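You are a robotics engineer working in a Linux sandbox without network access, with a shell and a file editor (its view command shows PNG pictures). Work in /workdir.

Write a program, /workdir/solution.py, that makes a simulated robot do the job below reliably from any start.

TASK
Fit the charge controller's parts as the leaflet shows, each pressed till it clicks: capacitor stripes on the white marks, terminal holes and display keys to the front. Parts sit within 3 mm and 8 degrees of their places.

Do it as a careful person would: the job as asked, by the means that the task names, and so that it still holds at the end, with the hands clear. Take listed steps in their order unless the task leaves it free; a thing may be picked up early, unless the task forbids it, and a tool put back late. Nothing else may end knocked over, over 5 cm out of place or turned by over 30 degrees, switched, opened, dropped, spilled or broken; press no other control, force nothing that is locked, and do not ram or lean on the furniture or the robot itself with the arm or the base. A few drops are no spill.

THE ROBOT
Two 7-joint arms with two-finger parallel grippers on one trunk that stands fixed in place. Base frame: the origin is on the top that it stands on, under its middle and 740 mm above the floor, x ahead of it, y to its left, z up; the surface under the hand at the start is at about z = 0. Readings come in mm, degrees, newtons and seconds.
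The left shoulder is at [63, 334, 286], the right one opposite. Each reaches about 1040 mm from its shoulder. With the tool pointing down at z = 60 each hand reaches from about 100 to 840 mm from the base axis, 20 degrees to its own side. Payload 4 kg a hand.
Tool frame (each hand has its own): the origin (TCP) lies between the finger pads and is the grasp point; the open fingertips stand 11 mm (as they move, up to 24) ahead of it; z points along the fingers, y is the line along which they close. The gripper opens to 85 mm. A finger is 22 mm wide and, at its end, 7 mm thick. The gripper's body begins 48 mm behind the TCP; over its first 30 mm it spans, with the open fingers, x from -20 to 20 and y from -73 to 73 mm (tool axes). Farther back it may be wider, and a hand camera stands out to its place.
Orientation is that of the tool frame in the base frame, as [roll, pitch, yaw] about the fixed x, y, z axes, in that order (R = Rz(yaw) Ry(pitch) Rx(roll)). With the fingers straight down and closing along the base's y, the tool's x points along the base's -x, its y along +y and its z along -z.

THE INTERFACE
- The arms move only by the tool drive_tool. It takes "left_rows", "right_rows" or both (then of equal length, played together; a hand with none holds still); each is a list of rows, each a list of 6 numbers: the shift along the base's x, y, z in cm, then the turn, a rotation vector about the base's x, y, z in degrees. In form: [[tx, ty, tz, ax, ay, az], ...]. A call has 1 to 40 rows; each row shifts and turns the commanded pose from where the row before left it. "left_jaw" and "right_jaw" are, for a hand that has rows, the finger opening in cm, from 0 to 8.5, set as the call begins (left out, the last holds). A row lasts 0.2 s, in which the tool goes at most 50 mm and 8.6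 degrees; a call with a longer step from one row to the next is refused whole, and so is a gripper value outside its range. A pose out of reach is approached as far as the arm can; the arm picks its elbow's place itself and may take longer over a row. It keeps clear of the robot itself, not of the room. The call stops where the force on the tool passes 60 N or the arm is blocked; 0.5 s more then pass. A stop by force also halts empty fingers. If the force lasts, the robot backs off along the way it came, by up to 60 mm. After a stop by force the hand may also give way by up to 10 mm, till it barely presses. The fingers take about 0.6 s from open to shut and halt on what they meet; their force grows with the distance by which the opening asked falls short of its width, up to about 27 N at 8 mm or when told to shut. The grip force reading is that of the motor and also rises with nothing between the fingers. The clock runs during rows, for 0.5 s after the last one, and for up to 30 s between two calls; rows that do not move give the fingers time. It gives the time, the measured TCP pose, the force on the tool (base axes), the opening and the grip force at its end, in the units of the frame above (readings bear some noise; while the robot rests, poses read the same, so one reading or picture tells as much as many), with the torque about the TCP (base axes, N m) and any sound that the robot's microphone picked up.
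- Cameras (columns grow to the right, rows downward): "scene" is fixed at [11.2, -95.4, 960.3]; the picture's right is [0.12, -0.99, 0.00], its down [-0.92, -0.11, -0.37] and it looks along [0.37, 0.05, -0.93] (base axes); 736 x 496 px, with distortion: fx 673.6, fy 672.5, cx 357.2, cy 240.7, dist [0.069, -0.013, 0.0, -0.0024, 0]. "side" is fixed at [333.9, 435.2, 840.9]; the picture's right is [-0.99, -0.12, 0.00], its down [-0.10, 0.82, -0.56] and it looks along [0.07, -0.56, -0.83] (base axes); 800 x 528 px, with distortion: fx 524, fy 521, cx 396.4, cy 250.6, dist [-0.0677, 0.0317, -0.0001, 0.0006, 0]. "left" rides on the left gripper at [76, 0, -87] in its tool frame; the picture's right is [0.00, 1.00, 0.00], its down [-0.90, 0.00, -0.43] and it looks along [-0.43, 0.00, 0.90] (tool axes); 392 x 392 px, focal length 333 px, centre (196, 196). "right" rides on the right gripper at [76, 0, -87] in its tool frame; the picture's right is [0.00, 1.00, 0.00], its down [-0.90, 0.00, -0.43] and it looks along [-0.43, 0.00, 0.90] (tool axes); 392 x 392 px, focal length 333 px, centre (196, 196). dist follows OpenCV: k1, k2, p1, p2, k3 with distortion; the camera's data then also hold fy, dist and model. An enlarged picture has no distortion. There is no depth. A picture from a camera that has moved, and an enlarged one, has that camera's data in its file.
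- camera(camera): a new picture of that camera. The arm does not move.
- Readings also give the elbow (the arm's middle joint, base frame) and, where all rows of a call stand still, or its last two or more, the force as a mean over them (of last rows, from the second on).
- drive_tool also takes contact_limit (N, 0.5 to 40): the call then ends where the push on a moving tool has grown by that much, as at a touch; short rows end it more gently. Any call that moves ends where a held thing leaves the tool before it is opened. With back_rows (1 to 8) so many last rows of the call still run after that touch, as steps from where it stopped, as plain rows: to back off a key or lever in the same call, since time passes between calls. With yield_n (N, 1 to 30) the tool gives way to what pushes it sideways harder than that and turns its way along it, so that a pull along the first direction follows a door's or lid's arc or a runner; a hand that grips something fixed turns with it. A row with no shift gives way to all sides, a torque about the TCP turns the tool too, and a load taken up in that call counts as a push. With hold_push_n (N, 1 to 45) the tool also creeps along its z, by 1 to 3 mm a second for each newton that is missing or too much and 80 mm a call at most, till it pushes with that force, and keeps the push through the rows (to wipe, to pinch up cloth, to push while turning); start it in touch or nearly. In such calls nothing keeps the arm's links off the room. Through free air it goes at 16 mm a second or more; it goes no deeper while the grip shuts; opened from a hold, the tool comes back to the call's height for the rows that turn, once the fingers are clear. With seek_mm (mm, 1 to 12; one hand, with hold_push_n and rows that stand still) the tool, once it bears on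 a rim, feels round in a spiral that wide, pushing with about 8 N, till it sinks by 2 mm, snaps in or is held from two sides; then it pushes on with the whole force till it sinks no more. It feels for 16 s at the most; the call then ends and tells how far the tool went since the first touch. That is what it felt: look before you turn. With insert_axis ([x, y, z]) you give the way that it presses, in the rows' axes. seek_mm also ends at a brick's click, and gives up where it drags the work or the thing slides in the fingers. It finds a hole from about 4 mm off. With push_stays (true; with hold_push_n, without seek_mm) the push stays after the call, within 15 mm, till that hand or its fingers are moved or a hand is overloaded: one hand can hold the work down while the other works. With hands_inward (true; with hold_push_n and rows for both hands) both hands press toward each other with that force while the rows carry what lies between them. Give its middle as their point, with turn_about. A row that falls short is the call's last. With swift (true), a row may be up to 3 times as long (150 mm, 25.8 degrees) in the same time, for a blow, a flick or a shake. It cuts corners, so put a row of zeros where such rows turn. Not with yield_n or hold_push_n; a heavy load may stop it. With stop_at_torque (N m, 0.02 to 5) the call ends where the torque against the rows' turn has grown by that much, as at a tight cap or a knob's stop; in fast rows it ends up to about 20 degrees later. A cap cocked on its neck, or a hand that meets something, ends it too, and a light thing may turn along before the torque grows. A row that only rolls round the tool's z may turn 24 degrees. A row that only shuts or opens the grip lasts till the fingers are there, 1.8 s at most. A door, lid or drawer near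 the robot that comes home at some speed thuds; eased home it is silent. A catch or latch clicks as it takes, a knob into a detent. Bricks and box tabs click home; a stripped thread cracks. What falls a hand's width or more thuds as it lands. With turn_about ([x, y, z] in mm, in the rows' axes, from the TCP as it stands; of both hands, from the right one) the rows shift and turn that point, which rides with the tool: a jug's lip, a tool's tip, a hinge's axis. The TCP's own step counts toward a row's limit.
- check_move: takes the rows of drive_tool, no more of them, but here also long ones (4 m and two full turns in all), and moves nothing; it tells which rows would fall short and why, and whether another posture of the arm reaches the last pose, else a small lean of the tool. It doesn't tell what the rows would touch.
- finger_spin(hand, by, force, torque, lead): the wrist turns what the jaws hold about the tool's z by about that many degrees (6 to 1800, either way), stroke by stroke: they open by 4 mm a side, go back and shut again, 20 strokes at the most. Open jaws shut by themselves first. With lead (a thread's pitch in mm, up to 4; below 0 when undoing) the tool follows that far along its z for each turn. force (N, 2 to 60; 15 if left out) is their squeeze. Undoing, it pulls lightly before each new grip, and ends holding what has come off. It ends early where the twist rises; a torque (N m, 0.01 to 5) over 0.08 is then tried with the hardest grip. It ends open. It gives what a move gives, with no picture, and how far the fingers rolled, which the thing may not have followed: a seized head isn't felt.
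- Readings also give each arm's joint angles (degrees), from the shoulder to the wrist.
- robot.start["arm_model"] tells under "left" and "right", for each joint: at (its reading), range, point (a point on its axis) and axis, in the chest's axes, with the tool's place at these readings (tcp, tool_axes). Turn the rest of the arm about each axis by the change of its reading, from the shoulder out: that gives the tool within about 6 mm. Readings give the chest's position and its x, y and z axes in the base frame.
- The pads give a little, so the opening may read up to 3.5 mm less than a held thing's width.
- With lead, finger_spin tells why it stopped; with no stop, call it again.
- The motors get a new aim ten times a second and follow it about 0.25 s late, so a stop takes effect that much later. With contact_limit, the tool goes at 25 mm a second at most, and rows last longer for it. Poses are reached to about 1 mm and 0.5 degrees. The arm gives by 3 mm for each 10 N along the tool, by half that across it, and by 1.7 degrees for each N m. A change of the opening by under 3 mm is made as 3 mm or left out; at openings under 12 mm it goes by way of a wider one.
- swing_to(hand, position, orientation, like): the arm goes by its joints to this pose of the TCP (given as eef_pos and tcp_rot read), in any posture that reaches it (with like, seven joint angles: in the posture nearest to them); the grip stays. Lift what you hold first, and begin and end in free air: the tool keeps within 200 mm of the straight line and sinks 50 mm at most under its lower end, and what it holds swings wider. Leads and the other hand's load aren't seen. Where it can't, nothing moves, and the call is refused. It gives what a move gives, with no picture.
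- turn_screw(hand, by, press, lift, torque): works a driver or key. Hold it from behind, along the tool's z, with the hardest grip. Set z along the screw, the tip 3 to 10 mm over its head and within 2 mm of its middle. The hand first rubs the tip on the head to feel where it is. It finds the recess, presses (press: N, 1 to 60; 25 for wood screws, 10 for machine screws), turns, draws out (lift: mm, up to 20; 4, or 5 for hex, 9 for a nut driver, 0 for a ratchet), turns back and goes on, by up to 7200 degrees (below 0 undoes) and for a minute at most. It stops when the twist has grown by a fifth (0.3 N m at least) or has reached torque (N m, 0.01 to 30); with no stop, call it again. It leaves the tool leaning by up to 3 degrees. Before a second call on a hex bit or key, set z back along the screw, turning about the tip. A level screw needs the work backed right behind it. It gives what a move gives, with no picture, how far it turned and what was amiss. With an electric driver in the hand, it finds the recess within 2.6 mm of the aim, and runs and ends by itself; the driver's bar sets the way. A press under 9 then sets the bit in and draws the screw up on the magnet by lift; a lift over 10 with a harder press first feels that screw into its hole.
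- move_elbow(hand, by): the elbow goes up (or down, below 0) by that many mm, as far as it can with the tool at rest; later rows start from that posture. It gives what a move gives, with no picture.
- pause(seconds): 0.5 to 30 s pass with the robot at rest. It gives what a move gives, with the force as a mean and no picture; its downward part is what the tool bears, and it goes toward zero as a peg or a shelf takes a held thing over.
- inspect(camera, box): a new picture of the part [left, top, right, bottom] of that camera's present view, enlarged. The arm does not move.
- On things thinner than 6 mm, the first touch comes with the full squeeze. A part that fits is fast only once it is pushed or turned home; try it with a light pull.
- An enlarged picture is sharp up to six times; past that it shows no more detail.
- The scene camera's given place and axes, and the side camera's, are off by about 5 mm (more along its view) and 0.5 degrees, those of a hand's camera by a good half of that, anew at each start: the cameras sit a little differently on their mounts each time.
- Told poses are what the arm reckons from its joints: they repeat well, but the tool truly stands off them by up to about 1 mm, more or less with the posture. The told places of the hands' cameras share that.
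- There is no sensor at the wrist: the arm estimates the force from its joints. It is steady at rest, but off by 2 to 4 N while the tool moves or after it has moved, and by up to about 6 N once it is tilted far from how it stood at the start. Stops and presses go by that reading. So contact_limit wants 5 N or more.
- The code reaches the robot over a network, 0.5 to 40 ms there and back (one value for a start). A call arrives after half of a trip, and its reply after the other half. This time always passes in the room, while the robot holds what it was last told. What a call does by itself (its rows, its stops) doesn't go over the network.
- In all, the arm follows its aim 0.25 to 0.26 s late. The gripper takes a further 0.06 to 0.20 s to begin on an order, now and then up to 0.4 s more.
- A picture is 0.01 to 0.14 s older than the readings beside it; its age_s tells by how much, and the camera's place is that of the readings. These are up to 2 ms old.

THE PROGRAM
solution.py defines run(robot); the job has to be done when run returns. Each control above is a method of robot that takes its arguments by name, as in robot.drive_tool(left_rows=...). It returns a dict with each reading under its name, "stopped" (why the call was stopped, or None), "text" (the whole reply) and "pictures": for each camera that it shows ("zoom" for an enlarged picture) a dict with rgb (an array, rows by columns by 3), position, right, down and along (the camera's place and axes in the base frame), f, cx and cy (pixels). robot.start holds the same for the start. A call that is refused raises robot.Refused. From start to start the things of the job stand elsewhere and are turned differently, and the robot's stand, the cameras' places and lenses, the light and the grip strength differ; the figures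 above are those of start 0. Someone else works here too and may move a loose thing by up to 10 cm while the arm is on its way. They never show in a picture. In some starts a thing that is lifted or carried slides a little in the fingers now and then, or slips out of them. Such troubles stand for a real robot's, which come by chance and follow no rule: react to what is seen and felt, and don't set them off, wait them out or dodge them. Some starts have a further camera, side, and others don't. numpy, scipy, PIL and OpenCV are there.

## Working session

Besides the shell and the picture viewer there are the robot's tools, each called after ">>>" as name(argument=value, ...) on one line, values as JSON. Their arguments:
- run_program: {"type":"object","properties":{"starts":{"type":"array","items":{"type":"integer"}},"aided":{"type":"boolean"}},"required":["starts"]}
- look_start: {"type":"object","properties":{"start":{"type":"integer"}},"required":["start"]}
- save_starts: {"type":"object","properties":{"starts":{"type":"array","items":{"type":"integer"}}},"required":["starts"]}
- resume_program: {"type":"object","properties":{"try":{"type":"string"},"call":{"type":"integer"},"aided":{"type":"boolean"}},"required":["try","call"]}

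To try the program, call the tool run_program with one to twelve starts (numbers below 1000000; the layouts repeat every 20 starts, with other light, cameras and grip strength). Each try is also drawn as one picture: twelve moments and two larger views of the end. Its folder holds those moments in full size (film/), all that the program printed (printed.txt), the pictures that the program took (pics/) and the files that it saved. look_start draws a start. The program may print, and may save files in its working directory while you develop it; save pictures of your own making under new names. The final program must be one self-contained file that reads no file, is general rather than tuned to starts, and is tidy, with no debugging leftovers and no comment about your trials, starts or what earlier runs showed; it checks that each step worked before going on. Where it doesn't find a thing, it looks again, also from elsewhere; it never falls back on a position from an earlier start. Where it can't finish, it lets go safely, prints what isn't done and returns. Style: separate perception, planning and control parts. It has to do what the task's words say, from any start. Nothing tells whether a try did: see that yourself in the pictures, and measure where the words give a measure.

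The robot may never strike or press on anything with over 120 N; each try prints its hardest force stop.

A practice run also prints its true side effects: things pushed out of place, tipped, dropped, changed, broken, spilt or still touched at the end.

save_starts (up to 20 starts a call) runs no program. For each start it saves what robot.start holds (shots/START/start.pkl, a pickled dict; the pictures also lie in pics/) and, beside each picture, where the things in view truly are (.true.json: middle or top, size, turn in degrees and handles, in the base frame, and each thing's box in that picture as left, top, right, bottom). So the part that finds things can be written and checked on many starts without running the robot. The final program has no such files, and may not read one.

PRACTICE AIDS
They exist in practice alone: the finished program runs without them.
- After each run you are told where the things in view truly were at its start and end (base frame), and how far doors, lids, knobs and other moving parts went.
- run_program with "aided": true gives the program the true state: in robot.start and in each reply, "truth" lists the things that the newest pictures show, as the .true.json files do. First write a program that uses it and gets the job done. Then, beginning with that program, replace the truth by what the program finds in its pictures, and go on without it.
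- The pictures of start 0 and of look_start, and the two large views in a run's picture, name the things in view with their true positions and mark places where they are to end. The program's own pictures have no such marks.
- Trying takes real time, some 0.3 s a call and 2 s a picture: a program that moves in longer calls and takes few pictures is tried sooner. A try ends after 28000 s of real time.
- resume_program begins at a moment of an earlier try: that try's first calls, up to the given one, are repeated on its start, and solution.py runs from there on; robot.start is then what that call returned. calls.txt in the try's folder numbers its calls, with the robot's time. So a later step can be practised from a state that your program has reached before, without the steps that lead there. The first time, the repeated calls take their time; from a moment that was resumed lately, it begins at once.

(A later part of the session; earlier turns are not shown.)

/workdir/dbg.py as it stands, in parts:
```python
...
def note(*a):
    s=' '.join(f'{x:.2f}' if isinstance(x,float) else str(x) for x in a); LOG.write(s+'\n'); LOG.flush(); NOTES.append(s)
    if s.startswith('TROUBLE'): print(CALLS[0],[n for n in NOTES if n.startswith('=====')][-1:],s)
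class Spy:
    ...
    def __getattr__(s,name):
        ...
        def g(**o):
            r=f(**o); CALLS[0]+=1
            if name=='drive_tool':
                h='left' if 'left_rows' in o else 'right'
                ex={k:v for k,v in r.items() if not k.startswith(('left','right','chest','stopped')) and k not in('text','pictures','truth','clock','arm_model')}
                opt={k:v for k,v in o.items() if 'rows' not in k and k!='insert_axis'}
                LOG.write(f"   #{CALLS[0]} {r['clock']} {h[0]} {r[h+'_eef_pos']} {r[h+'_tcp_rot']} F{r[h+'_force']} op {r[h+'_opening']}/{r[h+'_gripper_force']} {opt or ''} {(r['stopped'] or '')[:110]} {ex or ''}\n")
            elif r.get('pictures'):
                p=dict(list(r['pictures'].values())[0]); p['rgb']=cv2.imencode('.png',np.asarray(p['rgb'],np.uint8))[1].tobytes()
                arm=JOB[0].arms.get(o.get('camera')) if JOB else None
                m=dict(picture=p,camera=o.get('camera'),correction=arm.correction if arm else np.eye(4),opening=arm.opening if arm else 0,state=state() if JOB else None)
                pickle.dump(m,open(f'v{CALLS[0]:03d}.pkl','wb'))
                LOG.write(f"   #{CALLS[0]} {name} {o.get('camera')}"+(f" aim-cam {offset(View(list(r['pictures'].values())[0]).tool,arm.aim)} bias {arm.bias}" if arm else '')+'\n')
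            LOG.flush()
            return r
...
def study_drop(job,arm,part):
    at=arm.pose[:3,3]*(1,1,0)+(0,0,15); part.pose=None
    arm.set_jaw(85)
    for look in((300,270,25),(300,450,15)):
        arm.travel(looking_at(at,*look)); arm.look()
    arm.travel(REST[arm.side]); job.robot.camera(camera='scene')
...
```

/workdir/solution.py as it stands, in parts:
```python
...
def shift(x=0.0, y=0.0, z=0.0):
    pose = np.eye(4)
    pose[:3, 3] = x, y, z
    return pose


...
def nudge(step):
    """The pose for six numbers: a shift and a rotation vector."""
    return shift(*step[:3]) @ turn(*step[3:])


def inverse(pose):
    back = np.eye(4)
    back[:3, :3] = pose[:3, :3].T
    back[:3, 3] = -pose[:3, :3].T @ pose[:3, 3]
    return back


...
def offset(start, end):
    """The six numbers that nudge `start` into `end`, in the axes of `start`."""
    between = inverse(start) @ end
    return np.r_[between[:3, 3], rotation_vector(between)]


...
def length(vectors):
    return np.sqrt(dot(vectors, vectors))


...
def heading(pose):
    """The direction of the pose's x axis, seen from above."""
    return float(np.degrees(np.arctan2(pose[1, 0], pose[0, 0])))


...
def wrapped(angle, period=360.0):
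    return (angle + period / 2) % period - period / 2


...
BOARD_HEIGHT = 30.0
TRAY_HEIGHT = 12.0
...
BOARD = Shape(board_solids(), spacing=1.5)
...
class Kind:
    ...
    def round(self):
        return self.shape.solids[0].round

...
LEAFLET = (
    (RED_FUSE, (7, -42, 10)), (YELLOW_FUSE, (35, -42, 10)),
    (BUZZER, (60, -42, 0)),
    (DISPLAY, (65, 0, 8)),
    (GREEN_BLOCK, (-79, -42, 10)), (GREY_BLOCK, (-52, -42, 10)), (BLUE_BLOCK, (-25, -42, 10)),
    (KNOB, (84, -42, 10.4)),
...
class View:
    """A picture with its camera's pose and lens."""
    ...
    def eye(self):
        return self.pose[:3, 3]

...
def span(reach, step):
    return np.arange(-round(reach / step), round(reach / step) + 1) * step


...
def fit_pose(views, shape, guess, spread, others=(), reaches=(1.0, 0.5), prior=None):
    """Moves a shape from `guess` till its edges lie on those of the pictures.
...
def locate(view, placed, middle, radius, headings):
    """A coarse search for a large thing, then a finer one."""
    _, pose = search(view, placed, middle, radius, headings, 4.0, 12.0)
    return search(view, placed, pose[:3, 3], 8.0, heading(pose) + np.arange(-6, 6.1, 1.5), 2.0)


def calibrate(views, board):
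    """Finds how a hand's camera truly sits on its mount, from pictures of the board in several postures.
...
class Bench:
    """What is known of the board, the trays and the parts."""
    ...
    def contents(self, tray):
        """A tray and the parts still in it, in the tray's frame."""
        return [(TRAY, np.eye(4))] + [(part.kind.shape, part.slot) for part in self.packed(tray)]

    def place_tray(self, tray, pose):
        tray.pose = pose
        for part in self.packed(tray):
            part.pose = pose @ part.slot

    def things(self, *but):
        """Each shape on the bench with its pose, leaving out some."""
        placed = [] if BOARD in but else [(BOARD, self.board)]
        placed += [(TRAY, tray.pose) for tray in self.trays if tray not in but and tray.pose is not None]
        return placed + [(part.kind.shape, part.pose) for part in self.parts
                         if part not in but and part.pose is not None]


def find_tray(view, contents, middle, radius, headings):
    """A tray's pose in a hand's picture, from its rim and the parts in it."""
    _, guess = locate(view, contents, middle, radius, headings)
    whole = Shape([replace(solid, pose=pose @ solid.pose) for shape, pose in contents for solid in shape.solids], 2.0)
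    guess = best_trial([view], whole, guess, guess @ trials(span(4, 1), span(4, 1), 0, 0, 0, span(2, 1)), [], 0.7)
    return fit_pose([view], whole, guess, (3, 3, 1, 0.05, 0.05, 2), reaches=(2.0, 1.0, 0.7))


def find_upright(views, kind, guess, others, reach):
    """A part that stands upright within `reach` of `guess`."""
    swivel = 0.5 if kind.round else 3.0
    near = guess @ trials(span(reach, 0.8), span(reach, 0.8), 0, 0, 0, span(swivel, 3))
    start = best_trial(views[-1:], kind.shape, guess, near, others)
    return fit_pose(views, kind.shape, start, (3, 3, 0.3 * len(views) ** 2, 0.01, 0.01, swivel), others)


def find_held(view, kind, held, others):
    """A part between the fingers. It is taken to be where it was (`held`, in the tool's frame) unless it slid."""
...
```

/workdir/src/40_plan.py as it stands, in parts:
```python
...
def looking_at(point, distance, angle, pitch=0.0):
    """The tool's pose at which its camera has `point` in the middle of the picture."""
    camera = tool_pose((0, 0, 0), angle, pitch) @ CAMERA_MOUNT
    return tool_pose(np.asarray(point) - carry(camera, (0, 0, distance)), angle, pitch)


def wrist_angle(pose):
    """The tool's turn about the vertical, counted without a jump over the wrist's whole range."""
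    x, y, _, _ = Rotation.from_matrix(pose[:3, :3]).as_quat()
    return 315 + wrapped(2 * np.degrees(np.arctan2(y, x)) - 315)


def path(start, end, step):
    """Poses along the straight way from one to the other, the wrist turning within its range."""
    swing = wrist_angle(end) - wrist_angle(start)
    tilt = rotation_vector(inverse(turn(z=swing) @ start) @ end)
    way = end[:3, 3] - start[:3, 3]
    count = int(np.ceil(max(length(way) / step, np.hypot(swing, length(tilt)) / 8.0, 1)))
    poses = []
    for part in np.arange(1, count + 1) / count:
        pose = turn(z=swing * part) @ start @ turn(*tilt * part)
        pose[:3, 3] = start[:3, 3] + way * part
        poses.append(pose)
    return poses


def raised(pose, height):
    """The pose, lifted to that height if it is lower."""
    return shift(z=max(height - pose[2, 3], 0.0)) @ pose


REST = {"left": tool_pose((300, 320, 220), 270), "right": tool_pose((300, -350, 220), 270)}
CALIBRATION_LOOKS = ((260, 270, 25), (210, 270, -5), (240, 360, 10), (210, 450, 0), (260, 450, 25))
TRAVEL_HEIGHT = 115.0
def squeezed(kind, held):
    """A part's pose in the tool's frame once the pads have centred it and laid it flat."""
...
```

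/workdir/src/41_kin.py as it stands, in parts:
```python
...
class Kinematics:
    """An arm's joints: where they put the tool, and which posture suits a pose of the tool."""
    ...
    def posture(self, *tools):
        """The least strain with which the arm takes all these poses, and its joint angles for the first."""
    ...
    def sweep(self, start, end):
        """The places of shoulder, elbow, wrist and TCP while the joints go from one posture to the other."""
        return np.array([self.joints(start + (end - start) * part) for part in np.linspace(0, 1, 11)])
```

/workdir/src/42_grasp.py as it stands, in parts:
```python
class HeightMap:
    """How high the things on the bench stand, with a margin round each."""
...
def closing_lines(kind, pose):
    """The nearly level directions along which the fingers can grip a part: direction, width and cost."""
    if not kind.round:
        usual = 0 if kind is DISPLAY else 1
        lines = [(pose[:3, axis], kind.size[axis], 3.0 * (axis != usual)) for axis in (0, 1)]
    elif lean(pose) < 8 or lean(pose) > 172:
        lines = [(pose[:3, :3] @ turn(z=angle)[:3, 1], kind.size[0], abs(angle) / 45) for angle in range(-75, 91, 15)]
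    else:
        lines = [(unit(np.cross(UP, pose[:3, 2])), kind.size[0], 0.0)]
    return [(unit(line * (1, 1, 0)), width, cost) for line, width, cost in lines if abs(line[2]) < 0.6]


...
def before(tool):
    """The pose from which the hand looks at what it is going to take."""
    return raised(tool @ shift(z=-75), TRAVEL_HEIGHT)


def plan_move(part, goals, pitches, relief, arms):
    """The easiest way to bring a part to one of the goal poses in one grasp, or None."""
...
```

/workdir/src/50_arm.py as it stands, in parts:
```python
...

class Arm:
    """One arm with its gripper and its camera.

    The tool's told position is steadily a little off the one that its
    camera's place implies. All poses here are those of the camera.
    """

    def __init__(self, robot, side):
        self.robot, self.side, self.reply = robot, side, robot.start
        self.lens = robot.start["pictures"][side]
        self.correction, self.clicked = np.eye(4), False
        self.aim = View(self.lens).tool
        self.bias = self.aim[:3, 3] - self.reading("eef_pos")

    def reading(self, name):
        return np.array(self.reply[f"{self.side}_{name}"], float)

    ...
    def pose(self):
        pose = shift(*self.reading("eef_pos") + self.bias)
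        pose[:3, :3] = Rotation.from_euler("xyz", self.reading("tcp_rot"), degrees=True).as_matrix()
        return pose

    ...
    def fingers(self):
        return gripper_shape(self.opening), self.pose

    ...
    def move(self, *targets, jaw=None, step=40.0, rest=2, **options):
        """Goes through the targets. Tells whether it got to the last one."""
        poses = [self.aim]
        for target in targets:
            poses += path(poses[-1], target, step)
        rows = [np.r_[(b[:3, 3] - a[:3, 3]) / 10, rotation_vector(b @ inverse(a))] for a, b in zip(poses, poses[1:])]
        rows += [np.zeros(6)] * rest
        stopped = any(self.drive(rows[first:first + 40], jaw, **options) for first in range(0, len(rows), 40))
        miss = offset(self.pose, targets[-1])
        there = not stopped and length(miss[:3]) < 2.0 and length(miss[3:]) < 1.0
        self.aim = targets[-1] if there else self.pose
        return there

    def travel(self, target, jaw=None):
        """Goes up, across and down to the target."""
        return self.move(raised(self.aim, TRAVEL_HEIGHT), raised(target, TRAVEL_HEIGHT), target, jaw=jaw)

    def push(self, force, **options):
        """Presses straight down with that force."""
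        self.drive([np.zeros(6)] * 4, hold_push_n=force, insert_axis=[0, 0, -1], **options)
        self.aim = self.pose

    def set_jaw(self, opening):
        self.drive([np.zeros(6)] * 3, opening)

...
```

```bash
cd /workdir && python - <<'E'
def sub(f,a,b):
    s=open(f).read(); assert a in s,(f,a); open(f,'w').write(s.replace(a,b))
s=open('src/40_plan.py').read()
a=s.index('def wrist_angle'); b=s.index('def raised')
s=s[:a]+'''def path(start, end, step):
    """Poses along the straight way from one to the other."""
    way = offset(start, end)
    count = int(np.ceil(max(length(way[:3]) / step, length(way[3:]) / 8.0, 1)))
    return [start @ nudge(way * part / count) for part in range(1, count + 1)]


'''+s[b:]
open('src/40_plan.py','w').write(s)
open('dev.py','a').write('''def wrist_angle(pose):
    x, y, _, _ = Rotation.from_matrix(pose[:3, :3]).as_quat()
    return 315 + wrapped(2 * np.degrees(np.arctan2(y, x)) - 315)
''')
sub('src/42_grasp.py','3.0 * (axis != usual)','6.0 * (axis != usual)')
sub('src/50_arm.py','''        self.correction, self.clicked = np.eye(4), False
''','''        self.kinematics = Kinematics(robot.start["arm_model"][side], np.array(robot.start["chest position"]))
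        self.correction, self.clicked = np.eye(4), False
''')
sub('src/50_arm.py','''    def travel(self, target, jaw=None):
        """Goes up, across and down to the target."""
        return self.move(raised(self.aim, TRAVEL_HEIGHT), raised(target, TRAVEL_HEIGHT), target, jaw=jaw)
''','''    def travel(self, target, *later):
        """Goes up, and across to over the target, in a posture that also suits the poses that come later."""
        height = TRAVEL_HEIGHT
        while True:
            above = raised(target, height)
            _, angles = self.kinematics.posture(above, *later)
            if angles is None or height > 3 * TRAVEL_HEIGHT:
                raise Setback("out of reach")
            if self.aim[2, 3] < height - 2:
                self.move(raised(self.aim, height), rest=0)
            lowest = self.kinematics.sweep(self.reading("joint angles"), angles)[:, 3, 2].min()
            if lowest > TRAVEL_HEIGHT - 15:
                break
            height += TRAVEL_HEIGHT - lowest + 10
        turns = Rotation.from_matrix(above[:3, :3]).as_euler("xyz", degrees=True)
        try:
            self.reply = self.robot.swing_to(hand=self.side, position=above[:3, 3].tolist(), orientation=turns.tolist(),
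                                             like=angles.tolist())
        except self.robot.Refused as refusal:
            raise Setback(f"no way there: {refusal}")
        self.aim = self.pose if self.reply["stopped"] else above
''')
sub('src/50_arm.py','''        there = not stopped and length(miss[:3]) < 2.0 and length(miss[3:]) < 1.0
''','''        there = not stopped and length(miss[:3]) < 3.0 and length(miss[3:]) < 1.5
''')
sub('src/50_arm.py','''class Arm:''','''class Setback(Exception):
    """A step didn't work."""


class Arm:''')
sub('dbg.py','''            if name=='drive_tool':
                h='left' if 'left_rows' in o else 'right'
''','''            if name in('drive_tool','swing_to'):
                h=o.get('hand') or ('left' if 'left_rows' in o else 'right')
''')
sub('dbg.py','''opt={k:v for k,v in o.items() if 'rows' not in k and k!='insert_axis'}''','''opt={k:v for k,v in o.items() if 'rows' not in k and k!='insert_axis'} if name=='drive_tool' else f"SWING to {np.round(o['position'],1)} like {np.round(o['like'])} got {np.round(r[h+'_joint angles'])} E{r[h+'_elbow']}"
                ex={k:v for k,v in ex.items() if 'so far' not in k}
                if any('leant' in k or 'touch' in k for k in ex): print(CALLS[0],ex)''')
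sub('dbg.py','''        arm.travel(looking_at(at,*look)); arm.look()''','''        try: arm.travel(looking_at(at,*look)); arm.look()
        except Setback: pass''')
E
cat > src/60_job.py <<'E'

class Dropped(Setback):
    pass


class Job:

    def __init__(self, robot):
        self.robot, self.bench = robot, Bench()
        self.arms = {side: Arm(robot, side) for side in REST}
        self.working = None

    def use(self, side):
        """The arm of that side, once the other is out of its way."""
        if self.working != side:
            other, = (arm for arm in self.arms.values() if arm.side != side)
            other.travel(REST[other.side])
            self.working = side
        return self.arms[side]

    def survey(self):
        bench = self.bench
        view = View(self.robot.start["pictures"]["scene"])
        _, bench.board = locate(view, [(BOARD, np.eye(4))], (330, -50, BOARD_HEIGHT), 200, np.arange(-135, -44, 7.5))
        for tray, y in zip(bench.trays, (190, -290)):
            _, rough = locate(view, bench.contents(tray), (330, y, TRAY_HEIGHT), 200, np.arange(-180, 1, 7.5))
            arm = self.use(tray.side)
            views = []
            for look in CALIBRATION_LOOKS:
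                arm.travel(looking_at(bench.board[:3, 3], *look))
                views.append(arm.look(bench.board[:3, 3], 125))
            arm.correction, bench.board, support = calibrate(views, bench.board)
            note("cal", arm.side, offset(np.eye(4), arm.correction), bench.board[:3, 3], heading(bench.board), support)
            bench.place_tray(tray, rough)
            self.sight_tray(arm, tray)

    def sight_tray(self, arm, tray):
        middle = tray.pose[:3, 3]
        arm.travel(looking_at(middle, 340, 270, 20))
        fit = find_tray(arm.look(), self.bench.contents(tray), middle, 120, heading(tray.pose) + span(45, 7.5))
        note("tray", offset(tray.pose, fit.pose), fit.support)
        self.bench.place_tray(tray, fit.pose)

    def pick(self, arm, part, grasp):
        kind = part.kind
        others = self.bench.things(part)
        arm.travel(before(grasp.tool), grasp.tool)
        arm.move(before(grasp.tool), jaw=grasp.opening)
        views = [arm.look(kind.middle(part.pose), 35)]
        fit = find_upright(views, kind, part.pose, others + [arm.fingers()], 8)
        note("above", offset(part.pose, fit.pose), fit.support)
        if fit.support < 0.5:
            raise Setback("not in its place")
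        tool = fit.pose @ inverse(part.pose) @ grasp.tool
        if not (arm.move(shift(z=35) @ tool) and arm.move(tool, step=5, contact_limit=8)):
            raise Setback("the fingers met something")
        views.append(arm.look(kind.middle(fit.pose), 28))
        near = find_upright(views[1:], kind, fit.pose, others + [arm.fingers()], 1.6)
        fit2 = find_upright(views, kind, fit.pose, others + [arm.fingers()], 0)
        note("at", offset(fit.pose, fit2.pose), fit2.support, near.support)
        if near.support < 0.5:
            raise Setback("not between the fingers")
        part.pose = fit2.pose
        arm.set_jaw(0)
        if abs(arm.opening - grasp.width) > 3:
            arm.set_jaw(grasp.opening)
            raise Setback("not gripped")
        part.state = "held"
        held = squeezed(kind, inverse(views[-1].tool) @ part.pose)
        arm.move(shift(z=12) @ arm.aim, step=4, rest=0)
        self.check_grip(arm, part)
        return held

    def check_grip(self, arm, part):
        if arm.opening < 2.5:
            part.state = "astray"
            raise Dropped("dropped")

    def insert(self, arm, part, held, goal):
        kind, bench = part.kind, self.bench
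        place = inverse(bench.board) @ goal
        tool = goal @ inverse(held)
        arm.move(raised(arm.aim, TRAVEL_HEIGHT), rest=0)
        self.check_grip(arm, part)
        arm.travel(tool, tool)
        self.check_grip(arm, part)
        arm.move(shift(z=kind.lead + 9) @ tool)
        for attempt in range(4):
            self.check_grip(arm, part)
            part.pose = arm.pose @ held
            fit = fit_pose([arm.look()], BOARD, bench.board, (1, 1, 1, 0.03, 0.03, 0.1),
                           bench.things(BOARD) + [arm.fingers()], reaches=(1.5, 0.7, 0.5))
            note("board", offset(bench.board, fit.pose), fit.support)
            bench.board = fit.pose
            seat = bench.board @ place
            view = arm.look(kind.middle(part.pose), 30)
            fit = find_held(view, kind, held, bench.things(part) + [arm.fingers()])
            note("hand", offset(view.tool @ held, fit.pose), fit.support)
            held = inverse(view.tool) @ fit.pose
            tool = seat @ inverse(held)
            height = lambda: (arm.pose @ held)[2, 3] - seat[2, 3]
            arm.clicked = False
            arm.move(shift(z=kind.lead + 2.5) @ tool, step=5)
            self.check_grip(arm, part)
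            arm.move(shift(z=-3) @ tool, step=2, rest=0, contact_limit=6)
            self.check_grip(arm, part)
            note("touch", offset(seat, arm.pose @ held))
            if height() > 2.8:
                arm.push(10)
                note("rim", height())
            if height() > 2.8 and attempt:
                arm.push(12, seek_mm=3)
                note("seek", height())
            if height() <= 2.8:
                break
            arm.move(shift(z=kind.lead + 9) @ tool, step=5)
        for force in (14, 18, 22, 26, 30):
            if arm.clicked or height() < -2:
                break
            arm.push(force)
            note("push", force, height(), arm.clicked)
        arm.set_jaw(arm.opening + 5)
        arm.move(shift(z=25) @ arm.aim, before(arm.aim), step=20)
        part.state, part.pose = "fitted", seat
        fit = fit_pose([arm.look(kind.middle(seat), 35)], kind.shape, seat, (0.3, 0.3, 3, 0.3, 0.3, 1),
                       bench.things(part) + [arm.fingers()], reaches=(2, 1, 0.5))
        note("seated", offset(seat, fit.pose), fit.support, arm.clicked)

    def fit_all(self):
        reach = {side: arm.kinematics for side, arm in self.arms.items()}
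        for kind, place in LEAFLET:
            part = next(part for part in self.bench.parts if part.kind is kind and part.state == "packed")
            note("=====", kind.name)
            for attempt in range(3):
                try:
                    plan = plan_move(part, kind.turns(self.bench.board @ shift(*place)), range(-10, 46, 5),
                                     HeightMap(self.bench.things(part)), reach)
                    if plan is None:
                        raise Setback("no grasp")
                    arm = self.use(plan.side)
                    self.insert(arm, part, self.pick(arm, part, plan.grasp), plan.goal)
                    break
                except Dropped as trouble:
                    note("TROUBLE", trouble, arm.pose[:3, 3])
                    study_drop(self, arm, part)
                    break
                except Setback as trouble:
                    note("TROUBLE", trouble)
                    self.robot.camera(camera="scene")
                    self.sight_tray(self.use(part.tray.side), part.tray)
            else:
                part.state = "astray"


def run(robot):
    job = Job(robot)
    job.survey()
    job.fit_all()
    for arm in job.arms.values():
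        arm.travel(REST[arm.side])
E
cat src/*.py dbg.py > solution.py && python -c "exec(open('dev.py').read())"
```

```text
(no output)
```

>>> run_program(starts=[1,17])

```text
start 1: the program ran to its end; ended at 838 s after 462 calls; force stops 0; side effects: none; picture: runs/011_start1/film.png
truly, at the start (base frame, mm): red fuse middle [247.0, -295.0, 15.0], turned -116.0 degrees; yellow fuse middle [180.0, 197.0, 15.0], turned -88.0 degrees; buzzer middle [269.0, -250.0, 15.0], turned -116.0 degrees; display module middle [274.0, -364.0, 14.0], turned -116.0 degrees; green terminal block middle [182.0, 147.0, 15.0], turned 92.0 degrees; grey terminal block middle [235.0, 198.0, 15.0], turned -88.0 degrees; blue terminal block middle [179.0, 247.0, 15.0], turned -88.0 degrees; menu knob middle [224.0, -339.0, 20.0], turned -116.0 degrees; relay middle [234.0, 248.0, 21.0], turned -88.0 degrees; relay middle [237.0, 148.0, 21.0], turned 92.0 degrees; ring choke middle [318.0, -274.0, 24.0], turned -116.0 degrees; heat sink middle [345.0, -344.0, 25.0], turned -116.0 degrees; heat sink middle [323.0, -388.0, 25.0], turned -116.0 degrees; capacitor middle [289.0, 250.0, 25.0], turned -88.0 degrees; capacitor middle [290.0, 200.0, 25.0], turned 92.0 degrees; capacitor middle [367.0, -299.0, 25.0], turned -116.0 degrees
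truly, at the end (base frame, mm): red fuse middle [296.0, -59.0, 47.0], turned 90.0 degrees; yellow fuse middle [295.0, -99.0, 47.0], turned 89.0 degrees; buzzer middle [295.0, -118.0, 33.0], turned -90.0 degrees; display module middle [337.0, -123.0, 40.0], turned -90.0 degrees; green terminal block middle [295.0, 21.0, 45.0], turned -90.0 degrees; grey terminal block middle [295.0, -6.0, 43.0], turned -90.0 degrees; blue terminal block middle [295.0, -34.0, 43.0], turned -90.0 degrees; menu knob middle [248.0, -158.0, 8.0], turned 155.0 degrees; relay middle [337.0, 12.0, 39.0], turned -90.0 degrees; relay middle [337.0, -30.0, 39.0], turned -90.0 degrees; ring choke middle [337.0, -71.0, 42.0], turned -90.0 degrees; heat sink middle [377.0, -85.0, 43.0], turned -90.0 degrees; heat sink middle [377.0, -127.0, 43.0], turned -90.0 degrees; capacitor middle [377.0, 18.0, 43.0], turned -90.0 degrees; capacitor middle [377.0, -13.0, 43.0], turned -90.0 degrees; capacitor middle [377.0, -43.0, 43.0], turned -90.0 degrees
49 {'the right upper arm leant on something, up to 66 N': ''}
51 {'the right upper arm leant on something, up to 51 N': ''}
52 {'the right upper arm leant on something, up to 29 N': ''}
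53 {'the right upper arm leant on something, up to 49 N': ''}
54 {'the right upper arm leant on something, up to 9 N': ''}
77 {'the left tool went since the first touch': [-0.6, 1.9, -0.6]}
84 {'the left tool went since the first touch': [0.5, 2.7, -0.3]}
91 {'the left tool went since the first touch': [1.4, 2.7, -0.1]}
146 {'the right tool went since the first touch': [0.5, -0.6, -1.7]}
153 {'the right tool went since the first touch': [-0.6, -1.0, -1.9]}
160 {'the right tool went since the first touch': [0.1, -1.0, -1.8]}
239 {'the left tool went since the first touch': [-1.3, 1.5, -0.6], 'heard': 'snap'}
316 {'the left tool went since the first touch': [-1.7, 0.7, -2.9]}
clicked 12 rim 17 calls 462

start 17: the program ran to its end; ended at 704 s after 419 calls; force stops 0; side effects: none; picture: runs/011_start17/film.png
truly, at the start (base frame, mm): red fuse middle [213.0, -333.0, 15.0], turned -63.0 degrees; yellow fuse middle [364.0, 172.0, 15.0], turned -89.0 degrees; buzzer middle [190.0, -288.0, 15.0], turned -63.0 degrees; display module middle [285.0, -352.0, 14.0], turned -63.0 degrees; green terminal block middle [365.0, 122.0, 15.0], turned 91.0 degrees; grey terminal block middle [419.0, 173.0, 15.0], turned -89.0 degrees; blue terminal block middle [362.0, 222.0, 15.0], turned -89.0 degrees; menu knob middle [236.0, -377.0, 20.0], turned -63.0 degrees; relay middle [417.0, 223.0, 21.0], turned -89.0 degrees; relay middle [420.0, 123.0, 21.0], turned 91.0 degrees; ring choke middle [239.0, -263.0, 24.0], turned -63.0 degrees; heat sink middle [311.0, -282.0, 25.0], turned -63.0 degrees; heat sink middle [334.0, -326.0, 25.0], turned -63.0 degrees; capacitor middle [472.0, 224.0, 25.0], turned -89.0 degrees; capacitor middle [474.0,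 174.0, 25.0], turned 91.0 degrees; capacitor middle [288.0, -238.0, 25.0], turned -63.0 degrees
truly, at the end (base frame, mm): red fuse middle [295.0, -65.0, 43.0], turned 90.0 degrees; yellow fuse middle [295.0, -93.0, 47.0], turned -90.0 degrees; buzzer middle [190.0, -288.0, 15.0], turned -63.0 degrees; display module middle [337.0, -123.0, 40.0], turned -90.0 degrees; green terminal block middle [295.0, 21.0, 43.0], turned -90.0 degrees; grey terminal block middle [295.0, -7.0, 43.0], turned -90.0 degrees; blue terminal block middle [295.0, -33.0, 43.0], turned -90.0 degrees; menu knob middle [295.0, -143.0, 48.0], turned 90.0 degrees; relay middle [337.0, 12.0, 39.0], turned -90.0 degrees; relay middle [337.0, -30.0, 39.0], turned -90.0 degrees; ring choke middle [337.0, -72.0, 42.0], turned -90.0 degrees; heat sink middle [377.0, -85.0, 43.0], turned 90.0 degrees; heat sink middle [377.0, -127.0, 43.0], turned 90.0 degrees; capacitor middle [377.0, 19.0, 43.0], turned -89.0 degrees; capacitor middle [377.0, -13.0, 43.0], turned -90.0 degrees; capacitor middle [377.0, -43.0, 43.0], turned -90.0 degrees
77 {'the left tool went since the first touch': [-0.6, 0.5, -0.6]}
84 {'the left tool went since the first touch': [-0.5, 2.1, -1.2]}
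91 {'the left tool went since the first touch': [-1.7, 1.9, -0.7]}
100 ['===== buzzer'] TROUBLE no way there: it found no way there; nothing moved
105 ['===== buzzer'] TROUBLE no way there: it found no way there; nothing moved
110 ['===== buzzer'] TROUBLE no way there: it found no way there; nothing moved
137 {'the right tool went since the first touch': [1.2, 0.1, -1.5]}
clicked 14 rim 15 calls 416
```

```bash
cd /workdir && sed -n 1,125p runs/011_start1/log.txt | cut -c1-230 | grep -v "^   #.* inspect\|camera" 
```

```text
   #1 5.5 r [300.4, -349.5, 220.0] [179.9, 0.0, -90.1] F[2.9, 1.2, 2.3] op 85.2/0.0 SWING to [ 300. -350.  220.] like [ -3.  -3.  -0. 127.   0.  56. -87.] got [ -9.  -2.  -4. 127.  -0.  56. -85.] E[41.1, -333.0, 705.8]  
   #2 9.7 l [325.7, -20.1, 179.4] [180.0, -24.8, -90.1] F[-1.5, 0.1, -0.9] op 85.2/0.0 SWING to [326.  -19.9 179. ] like [ 40.  18.  -0. 118. -37.  33.  79.] got [ 39.  18.  -1. 118. -36.  33.  79.] E[163.2, 255.1, 687.0]  
   #4 13.0 l [325.5, -73.2, 131.1] [179.9, 5.0, -90.2] F[-0.5, -0.5, -0.1] op 85.2/0.1 SWING to [326.  -73.1 131. ] like [59. 37.  0. 88.  3. 59. 30.] got [58. 37. -1. 89.  4. 58. 30.] E[199.0, 121.3, 623.9]  
   #6 18.7 l [330.4, -50.0, 162.7] [-179.9, -10.1, 0.2] F[-0.3, -0.2, -0.7] op 85.2/0.1 SWING to [330.2 -50.  162.5] like [ 61.  27.  -0. 100.  12.  48. -68.] got [ 61.  27.   1. 101.  11.  48. -67.] E[157.0, 165.9, 660.9]  
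   #8 23.2 l [325.9, -35.9, 132.8] [179.9, 0.2, 90.0] F[-0.8, -0.9, -0.7] op 85.2/0.1 SWING to [326.  -35.8 132.6] like [  54.   31.    0.   99.    0.   50. -144.] got [  55.   30.    2.  100.   -1.   49. -142.] E[187.0, 158.0, 64
   #10 26.1 l [326.4, -80.0, 178.4] [179.9, -25.0, 90.1] F[-0.6, -1.1, -0.6] op 85.2/0.0 SWING to [326.  -80.1 179. ] like [  73.   49.   19.   62.   -1.   92. -147.] got [  73.   48.   20.   64.   -1.   91. -146.] E[158.0, 32.0, 
cal left [-0.64  1.14  5.41  0.04  0.36 -0.04] [337.27 -60.23  29.92] -90.12 0.95
   #12 42.1 l [227.6, 215.2, 242.8] [-180.0, -20.2, -89.7] F[-1.0, 0.3, -0.8] op 85.2/0.0 SWING to [228.  215.4 242.7] like [  5. -14.   0. 135. -23.  60.  97.] got [  5. -14.   2. 135. -23.  60.  98.] E[-41.9, 344.0, 693.9]  
tray [ 9.98  7.91  0.43  0.   -0.    0.07] 0.54
   #14 44.9 l [300.6, 320.3, 220.5] [179.9, -0.1, -90.0] F[-0.1, 0.0, -0.1] op 85.2/0.0 SWING to [300. 320. 220.] like [  4.  -3.   0. 127.  -0.  56.  86.] got [  2.  -3.  -0. 127.  -0.  56.  88.] E[40.8, 335.9, 705.8]  
   #15 49.0 r [336.8, -30.5, 178.7] [179.9, -25.2, -90.2] F[-0.9, 0.8, 2.7] op 85.2/0.1 SWING to [337.3 -30.2 178.9] like [  58.   36.    0.   85.   13.   80. -152.] got [  58.   36.    1.   86.   13.   80. -152.] E[196.1, -123.9,
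   #17 52.0 r [337.1, -83.5, 131.0] [-180.0, 5.1, -89.9] F[-0.4, -0.2, 3.2] op 85.2/0.0 SWING to [337.3 -83.4 130.9] like [  39.   21.    0.  118.   -6.   38. -124.] got [  38.   21.   -0.  119.   -6.   37. -123.] E[182.0, -242.1,
   #19 56.0 r [341.1, -60.4, 162.0] [180.0, -10.2, -0.1] F[0.9, -1.9, 1.7] op 85.2/0.0 SWING to [341.5 -60.2 162.4] like [ 50.  18.  -0. 116.  12.  40. -59.] got [ 50.  18.  -0. 117.  12.  40. -59.] E[147.0, -236.0, 686.8]  
   #21 62.0 r [337.0, -45.7, 132.1] [180.0, 0.0, 90.2] F[0.3, 0.4, 2.6] op 85.2/0.1 SWING to [337.3 -46.  132.5] like [ 46.  25.   0. 110.   0.  45.  44.] got [ 44.  25.  -2. 111.   1.  44.  44.] E[190.9, -209.0, 667.0]  
   #23 65.5 r [336.9, -90.3, 179.1] [-179.9, -24.7, 89.9] F[0.2, -0.1, 2.2] op 85.2/0.1 SWING to [337.3 -90.3 178.9] like [ 22.  13.  -0. 126. -39.  38.  98.] got [ 20.  13.  -2. 126. -38.  38.  98.] E[147.9, -304.1, 697.1]  
cal right [ 1.54 -0.47  2.42  0.18 -0.11 -0.07] [336.52 -59.81  29.03] -90.01 0.94
   #25 80.7 r [281.8, -298.4, 242.8] [179.8, -20.1, -89.7] F[1.8, 0.0, 1.4] op 85.2/0.0 SWING to [ 282.  -298.6  242.7] like [  33.    0.   -0.  123.   18.   69. -131.] got [  36.   -0.    5.  124.   18.   68. -130.] E[62.1, -335.
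tray [ 5.07 17.71 -0.68 -0.   -0.01  0.56] 0.63
===== red fuse
   #27 84.3 r [257.1, -275.2, 114.5] [179.8, -15.2, -116.4] F[0.0, 2.1, 3.4] op 85.2/0.1 SWING to [ 256.7 -275.   115. ] like [  63.   20.   42.  135.   -5.   41. -134.] got [  62.   19.   43.  137.   -4.   41. -133.] E[132.0, -20
   #28 86.1 r [257.1, -275.2, 114.6] [179.8, -15.2, -116.4] F[0.0, 2.0, 3.4] op 17.2/0.1 {'right_jaw': 1.7}  
above [-1.37 -0.18  0.1   0.    0.    0.03] 0.92
   #30 87.5 r [248.1, -290.7, 75.6] [-179.9, -14.9, -116.4] F[2.3, -0.6, 4.0] op 17.2/0.0   
   #31 89.9 r [248.6, -291.0, 40.6] [-179.9, -14.9, -116.5] F[2.6, 0.2, 1.8] op 17.2/0.0 {'contact_limit': 8}  
at [ 0.06 -0.04  0.7   0.    0.    0.06] 0.88 0.99
   #33 91.5 r [248.6, -290.9, 40.7] [-179.9, -14.9, -116.5] F[2.6, 0.3, 1.9] op 5.2/36.6 {'right_jaw': 0.0}  
   #34 92.7 r [248.1, -291.2, 52.2] [-179.9, -14.9, -116.5] F[-0.4, 0.4, 0.5] op 5.2/36.6   
   #35 93.6 r [248.6, -291.4, 115.2] [-179.9, -14.9, -116.4] F[1.7, -0.6, 1.9] op 5.2/36.4   
   #36 94.3 r [248.7, -291.4, 152.5] [-179.9, -14.9, -116.4] F[0.0, 1.2, 1.4] op 5.2/36.7   
   #37 104.1 r [294.7, -69.5, 152.2] [-180.0, -14.9, 90.0] F[1.0, -1.0, 2.5] op 5.2/36.6 SWING to [294.5 -69.4 152.4] like [  1.  18. -46. 127.   5.  30.  41.] got [  0.  20. -46. 126.   7.  30.  41.] E[197.2, -336.9, 684.0]  
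   #38 105.5 r [294.3, -69.5, 81.1] [179.9, -14.9, 90.0] F[1.0, -1.4, 1.1] op 5.2/36.3   
board [-0.12 -0.02  0.02  0.01  0.    0.01] 0.97
hand [-0.15 -0.06 -2.52  0.02 18.18 -0.44] 0.54
   #41 107.3 r [294.2, -77.6, 74.4] [-179.9, -33.1, 90.4] F[-0.2, 0.1, 2.3] op 5.2/36.0   
   #42 108.8 r [294.7, -78.3, 70.1] [-179.9, -33.0, 90.4] F[-1.7, -1.7, 1.3] op 5.2/36.3 {'contact_limit': 6} stopped in row 5 (right hand): the force on the tool changed by as much as was asked; the commanded pose now l 
touch [-1.19  0.41  2.26  0.16  0.12  0.02]
   #43 110.2 r [295.0, -78.7, 69.5] [179.8, -33.4, 90.6] F[-2.7, -4.9, 13.3] op 5.2/36.2 {'hold_push_n': 14}  
push 14 1.75 False
   #44 111.5 r [295.0, -78.8, 69.4] [179.8, -33.4, 90.6] F[-3.3, -7.2, 16.9] op 5.2/36.0 {'hold_push_n': 18}  
push 18 1.65 False
   #45 112.9 r [295.0, -79.0, 69.2] [179.7, -33.6, 90.7] F[-3.8, -8.2, 22.8] op 5.2/36.9 {'hold_push_n': 22}  
push 22 1.49 False
   #46 114.2 r [295.0, -79.2, 69.0] [179.7, -33.7, 90.8] F[-4.0, -8.7, 25.9] op 5.2/36.4 {'hold_push_n': 26}  
push 26 1.31 False
   #47 115.5 r [295.0, -79.3, 68.9] [179.6, -33.7, 90.8] F[-4.1, -8.7, 29.5] op 5.2/36.4 {'hold_push_n': 30}  
push 30 1.21 False
   #48 117.5 r [295.0, -79.2, 68.4] [179.6, -33.7, 90.9] F[0.5, -1.0, 3.2] op 10.0/0.1 {'right_jaw': 1.02}  
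   #49 119.3 r [292.0, -115.8, 121.8] [179.2, -32.9, 92.0] F[-0.3, -1.8, 3.0] op 10.0/0.0  stopped in row 7 (right hand): the arm was blocked (upper arm on something outside); the commanded pose is now {'the right upper arm leant 
seated [-0.45  0.13 -3.52  0.04 -0.08 -0.02] 0.56 False
===== yellow fuse
   #51 120.4 r [288.2, -111.6, 126.9] [179.2, -32.9, 92.6] F[-0.3, -1.8, 1.2] op 10.0/0.0  stopped in row 1 (right hand): the arm was blocked (upper arm on something outside); the commanded pose is now {'the right upper arm leant 
   #52 121.3 r [286.3, -109.5, 130.5] [178.9, -33.1, 93.4] F[-0.1, -1.6, 1.7] op 10.0/0.1  stopped in row 2 (right hand): the arm was blocked (upper arm on something outside); the commanded pose is now {'the right upper arm leant 
   #53 122.1 r [283.0, -106.6, 133.9] [178.7, -33.2, 94.5] F[-0.2, -0.9, 1.6] op 10.0/0.1  stopped in row 2 (right hand): the arm was blocked (upper arm on something outside); the commanded pose is now {'the right upper arm leant 
   #54 129.4 r [300.0, -350.1, 220.4] [-179.9, 0.0, -90.1] F[0.1, -0.8, 0.1] op 10.0/0.0 SWING to [ 300. -350.  220.] like [ -3.  -3.  -0. 127.   0.  56. -87.] got [-16.  -2. -10. 126.  -0.  56. -84.] E[40.1, -330.0, 706.1]  {'the
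   #55 141.6 l [182.1, 170.7, 114.5] [-179.8, -15.2, 91.7] F[-0.2, -0.4, -1.2] op 85.2/0.0 SWING to [181.8 171.2 115. ] like [  96.   21.   41.  134.   -8.   43. -140.] got [  95.   19.   41.  136.   -6.   43. -141.] E[56.1, 188.1
   #56 143.6 l [182.0, 170.7, 114.4] [179.9, -15.0, 91.8] F[-0.4, 0.1, -0.6] op 16.8/0.2 {'left_jaw': 1.7}  
above [ 0.59 -0.41 -0.01  0.   -0.   -0.11] 0.92
   #58 145.0 l [180.4, 190.1, 76.5] [179.9, -15.1, 91.8] F[-0.1, -1.0, -1.1] op 16.8/0.1   
   #59 147.4 l [180.8, 190.3, 41.6] [179.9, -15.1, 91.4] F[-0.2, -0.7, -0.8] op 16.8/0.0 {'contact_limit': 8}  
at [-0.03  0.07  0.36  0.   -0.    0.03] 0.92 1.00
   #61 149.0 l [180.8, 190.2, 41.6] [179.9, -15.1, 91.4] F[-0.2, -0.7, -0.5] op 5.2/36.8 {'left_jaw': 0.0}  
   #62 150.2 l [181.1, 190.6, 53.7] [179.9, -15.1, 91.3] F[0.7, 0.0, -1.8] op 5.2/36.9   
   #63 151.1 l [180.6, 190.2, 114.6] [179.9, -15.1, 91.4] F[0.1, 0.4, -1.2] op 5.2/36.6   
   #64 161.3 l [294.6, -89.4, 114.9] [-180.0, -15.0, -89.9] F[-1.5, -0.4, -0.1] op 5.2/36.6 SWING to [294.5 -89.7 115. ] like [ 56.  30.  -0. 109. -17.  30.  48.] got [ 54.  30.  -2. 110. -16.  29.  47.] E[186.1, 166.1, 652.1]  
   #65 162.4 l [294.4, -89.5, 82.1] [-179.9, -15.0, -89.9] F[-1.3, -0.9, -0.7] op 5.2/36.4   
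board [ 0.44  1.17  0.92 -0.    0.   -0.1 ] 0.98
hand [ -0.84  -0.1    1.15   0.12 -15.46   0.16] 0.82
   #68 164.4 l [295.1, -82.5, 72.8] [179.9, -30.4, -90.2] F[-0.7, -0.1, -0.6] op 5.2/36.0   
   #69 165.6 l [294.9, -82.4, 72.0] [179.9, -30.4, -90.2] F[-1.2, 0.0, -0.5] op 5.2/36.5 {'contact_limit': 6} stopped in row 4 (left hand): the force on the tool changed by as much as was asked; the commanded pose now li 
touch [-1.65  0.01  7.2   0.21 -0.07 -0.02]
   #70 166.9 l [295.0, -82.3, 71.9] [-179.9, -30.8, -90.3] F[-2.5, 3.5, 10.3] op 5.2/36.7 {'hold_push_n': 10}  
rim 7.19
   #71 168.3 l [295.6, -80.5, 75.1] [-179.8, -30.3, -90.4] F[-1.5, 0.2, -1.1] op 5.2/36.8   
board [ 0.05  0.09 -0.21  0.    0.   -0.01] 0.93
hand [  3.68   0.11   2.83  -0.28 -19.71   0.53] 0.90
   #74 170.1 l [295.4, -77.4, 66.5] [179.8, -50.0, -90.7] F[-2.1, 0.0, 1.9] op 5.2/36.4   
   #75 171.3 l [295.3, -77.5, 66.7] [179.8, -50.1, -90.7] F[-2.5, -0.1, 0.8] op 5.2/36.1 {'contact_limit': 6} stopped in row 3 (left hand): the force on the tool changed by as much as was asked; the commanded pose now li 
touch [ 0.07 -0.01  9.22  0.1  -0.08 -0.09]
   #76 172.6 l [295.3, -77.3, 66.5] [-180.0, -50.4, -91.0] F[-2.5, 1.7, 9.7] op 5.2/36.6 {'hold_push_n': 10}  
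rim 9.10
   #77 183.6 l [294.5, -75.6, 66.0] [-178.0, -50.3, -93.8] F[-0.1, -0.2, 0.0] op 5.2/36.7 {'hold_push_n': 12, 'seek_mm': 3} stopped in row 4 (left hand): it sank and bears again, or is held from two sides; the commanded pose is no
seek 8.58
   #78 185.0 l [295.0, -78.3, 72.3] [179.8, -50.4, -90.8] F[-1.3, -0.6, -0.4] op 5.2/36.7   
board [-0.03  0.02 -0.12  0.    0.   -0.  ] 0.94
hand [-0.05 -0.14 -0.18  0.11  0.07  0.04] 0.67
   #81 186.6 l [295.1, -77.7, 66.6] [-179.7, -50.0, -91.2] F[-1.7, 1.1, 3.2] op 5.2/36.4   
   #82 187.7 l [295.4, -77.1, 66.0] [-179.8, -50.0, -91.2] F[-1.5, 0.5, 1.3] op 5.2/36.6 {'contact_limit': 6} stopped in row 3 (left hand): the force on the tool changed by as much as was asked; the commanded pose now li 
touch [ 0.28 -0.21  8.44 -0.05 -0.1  -0.24]
   #83 189.0 l [295.3, -77.4, 65.9] [-179.6, -50.3, -91.4] F[-2.1, 2.2, 10.1] op 5.2/36.5 {'hold_push_n': 10}  
rim 8.43
   #84 205.8 l [295.9, -74.8, 65.8] [-179.9, -50.0, -90.6] F[-1.3, 3.6, 7.3] op 5.2/35.9 {'hold_push_n': 12, 'seek_mm': 3}  {'the left tool went since the first touch': [0.5, 2.7, -0.3]}
seek 8.24
   #85 207.1 l [295.5, -78.4, 69.4] [179.8, -50.0, -91.3] F[-1.4, -0.1, 0.4] op 5.2/36.4   
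board [-0.25  0.19 -0.    0.    0.   -0.02] 0.93
hand [-0.13 -0.02 -0.03  0.01 -0.02 -0.  ] 0.68
   #88 208.5 l [294.9, -77.0, 65.8] [-179.4, -50.2, -91.4] F[-1.0, -1.0, -0.6] op 5.2/36.6   
   #89 209.8 l [294.9, -76.9, 65.6] [-179.4, -50.2, -91.4] F[-1.3, -0.6, -0.2] op 5.2/36.1 {'contact_limit': 6} stopped in row 4 (left hand): the force on the tool changed by as much as was asked; the commanded pose now li 
touch [ 0.05  0.38  8.17 -0.28  0.09 -0.11]
```

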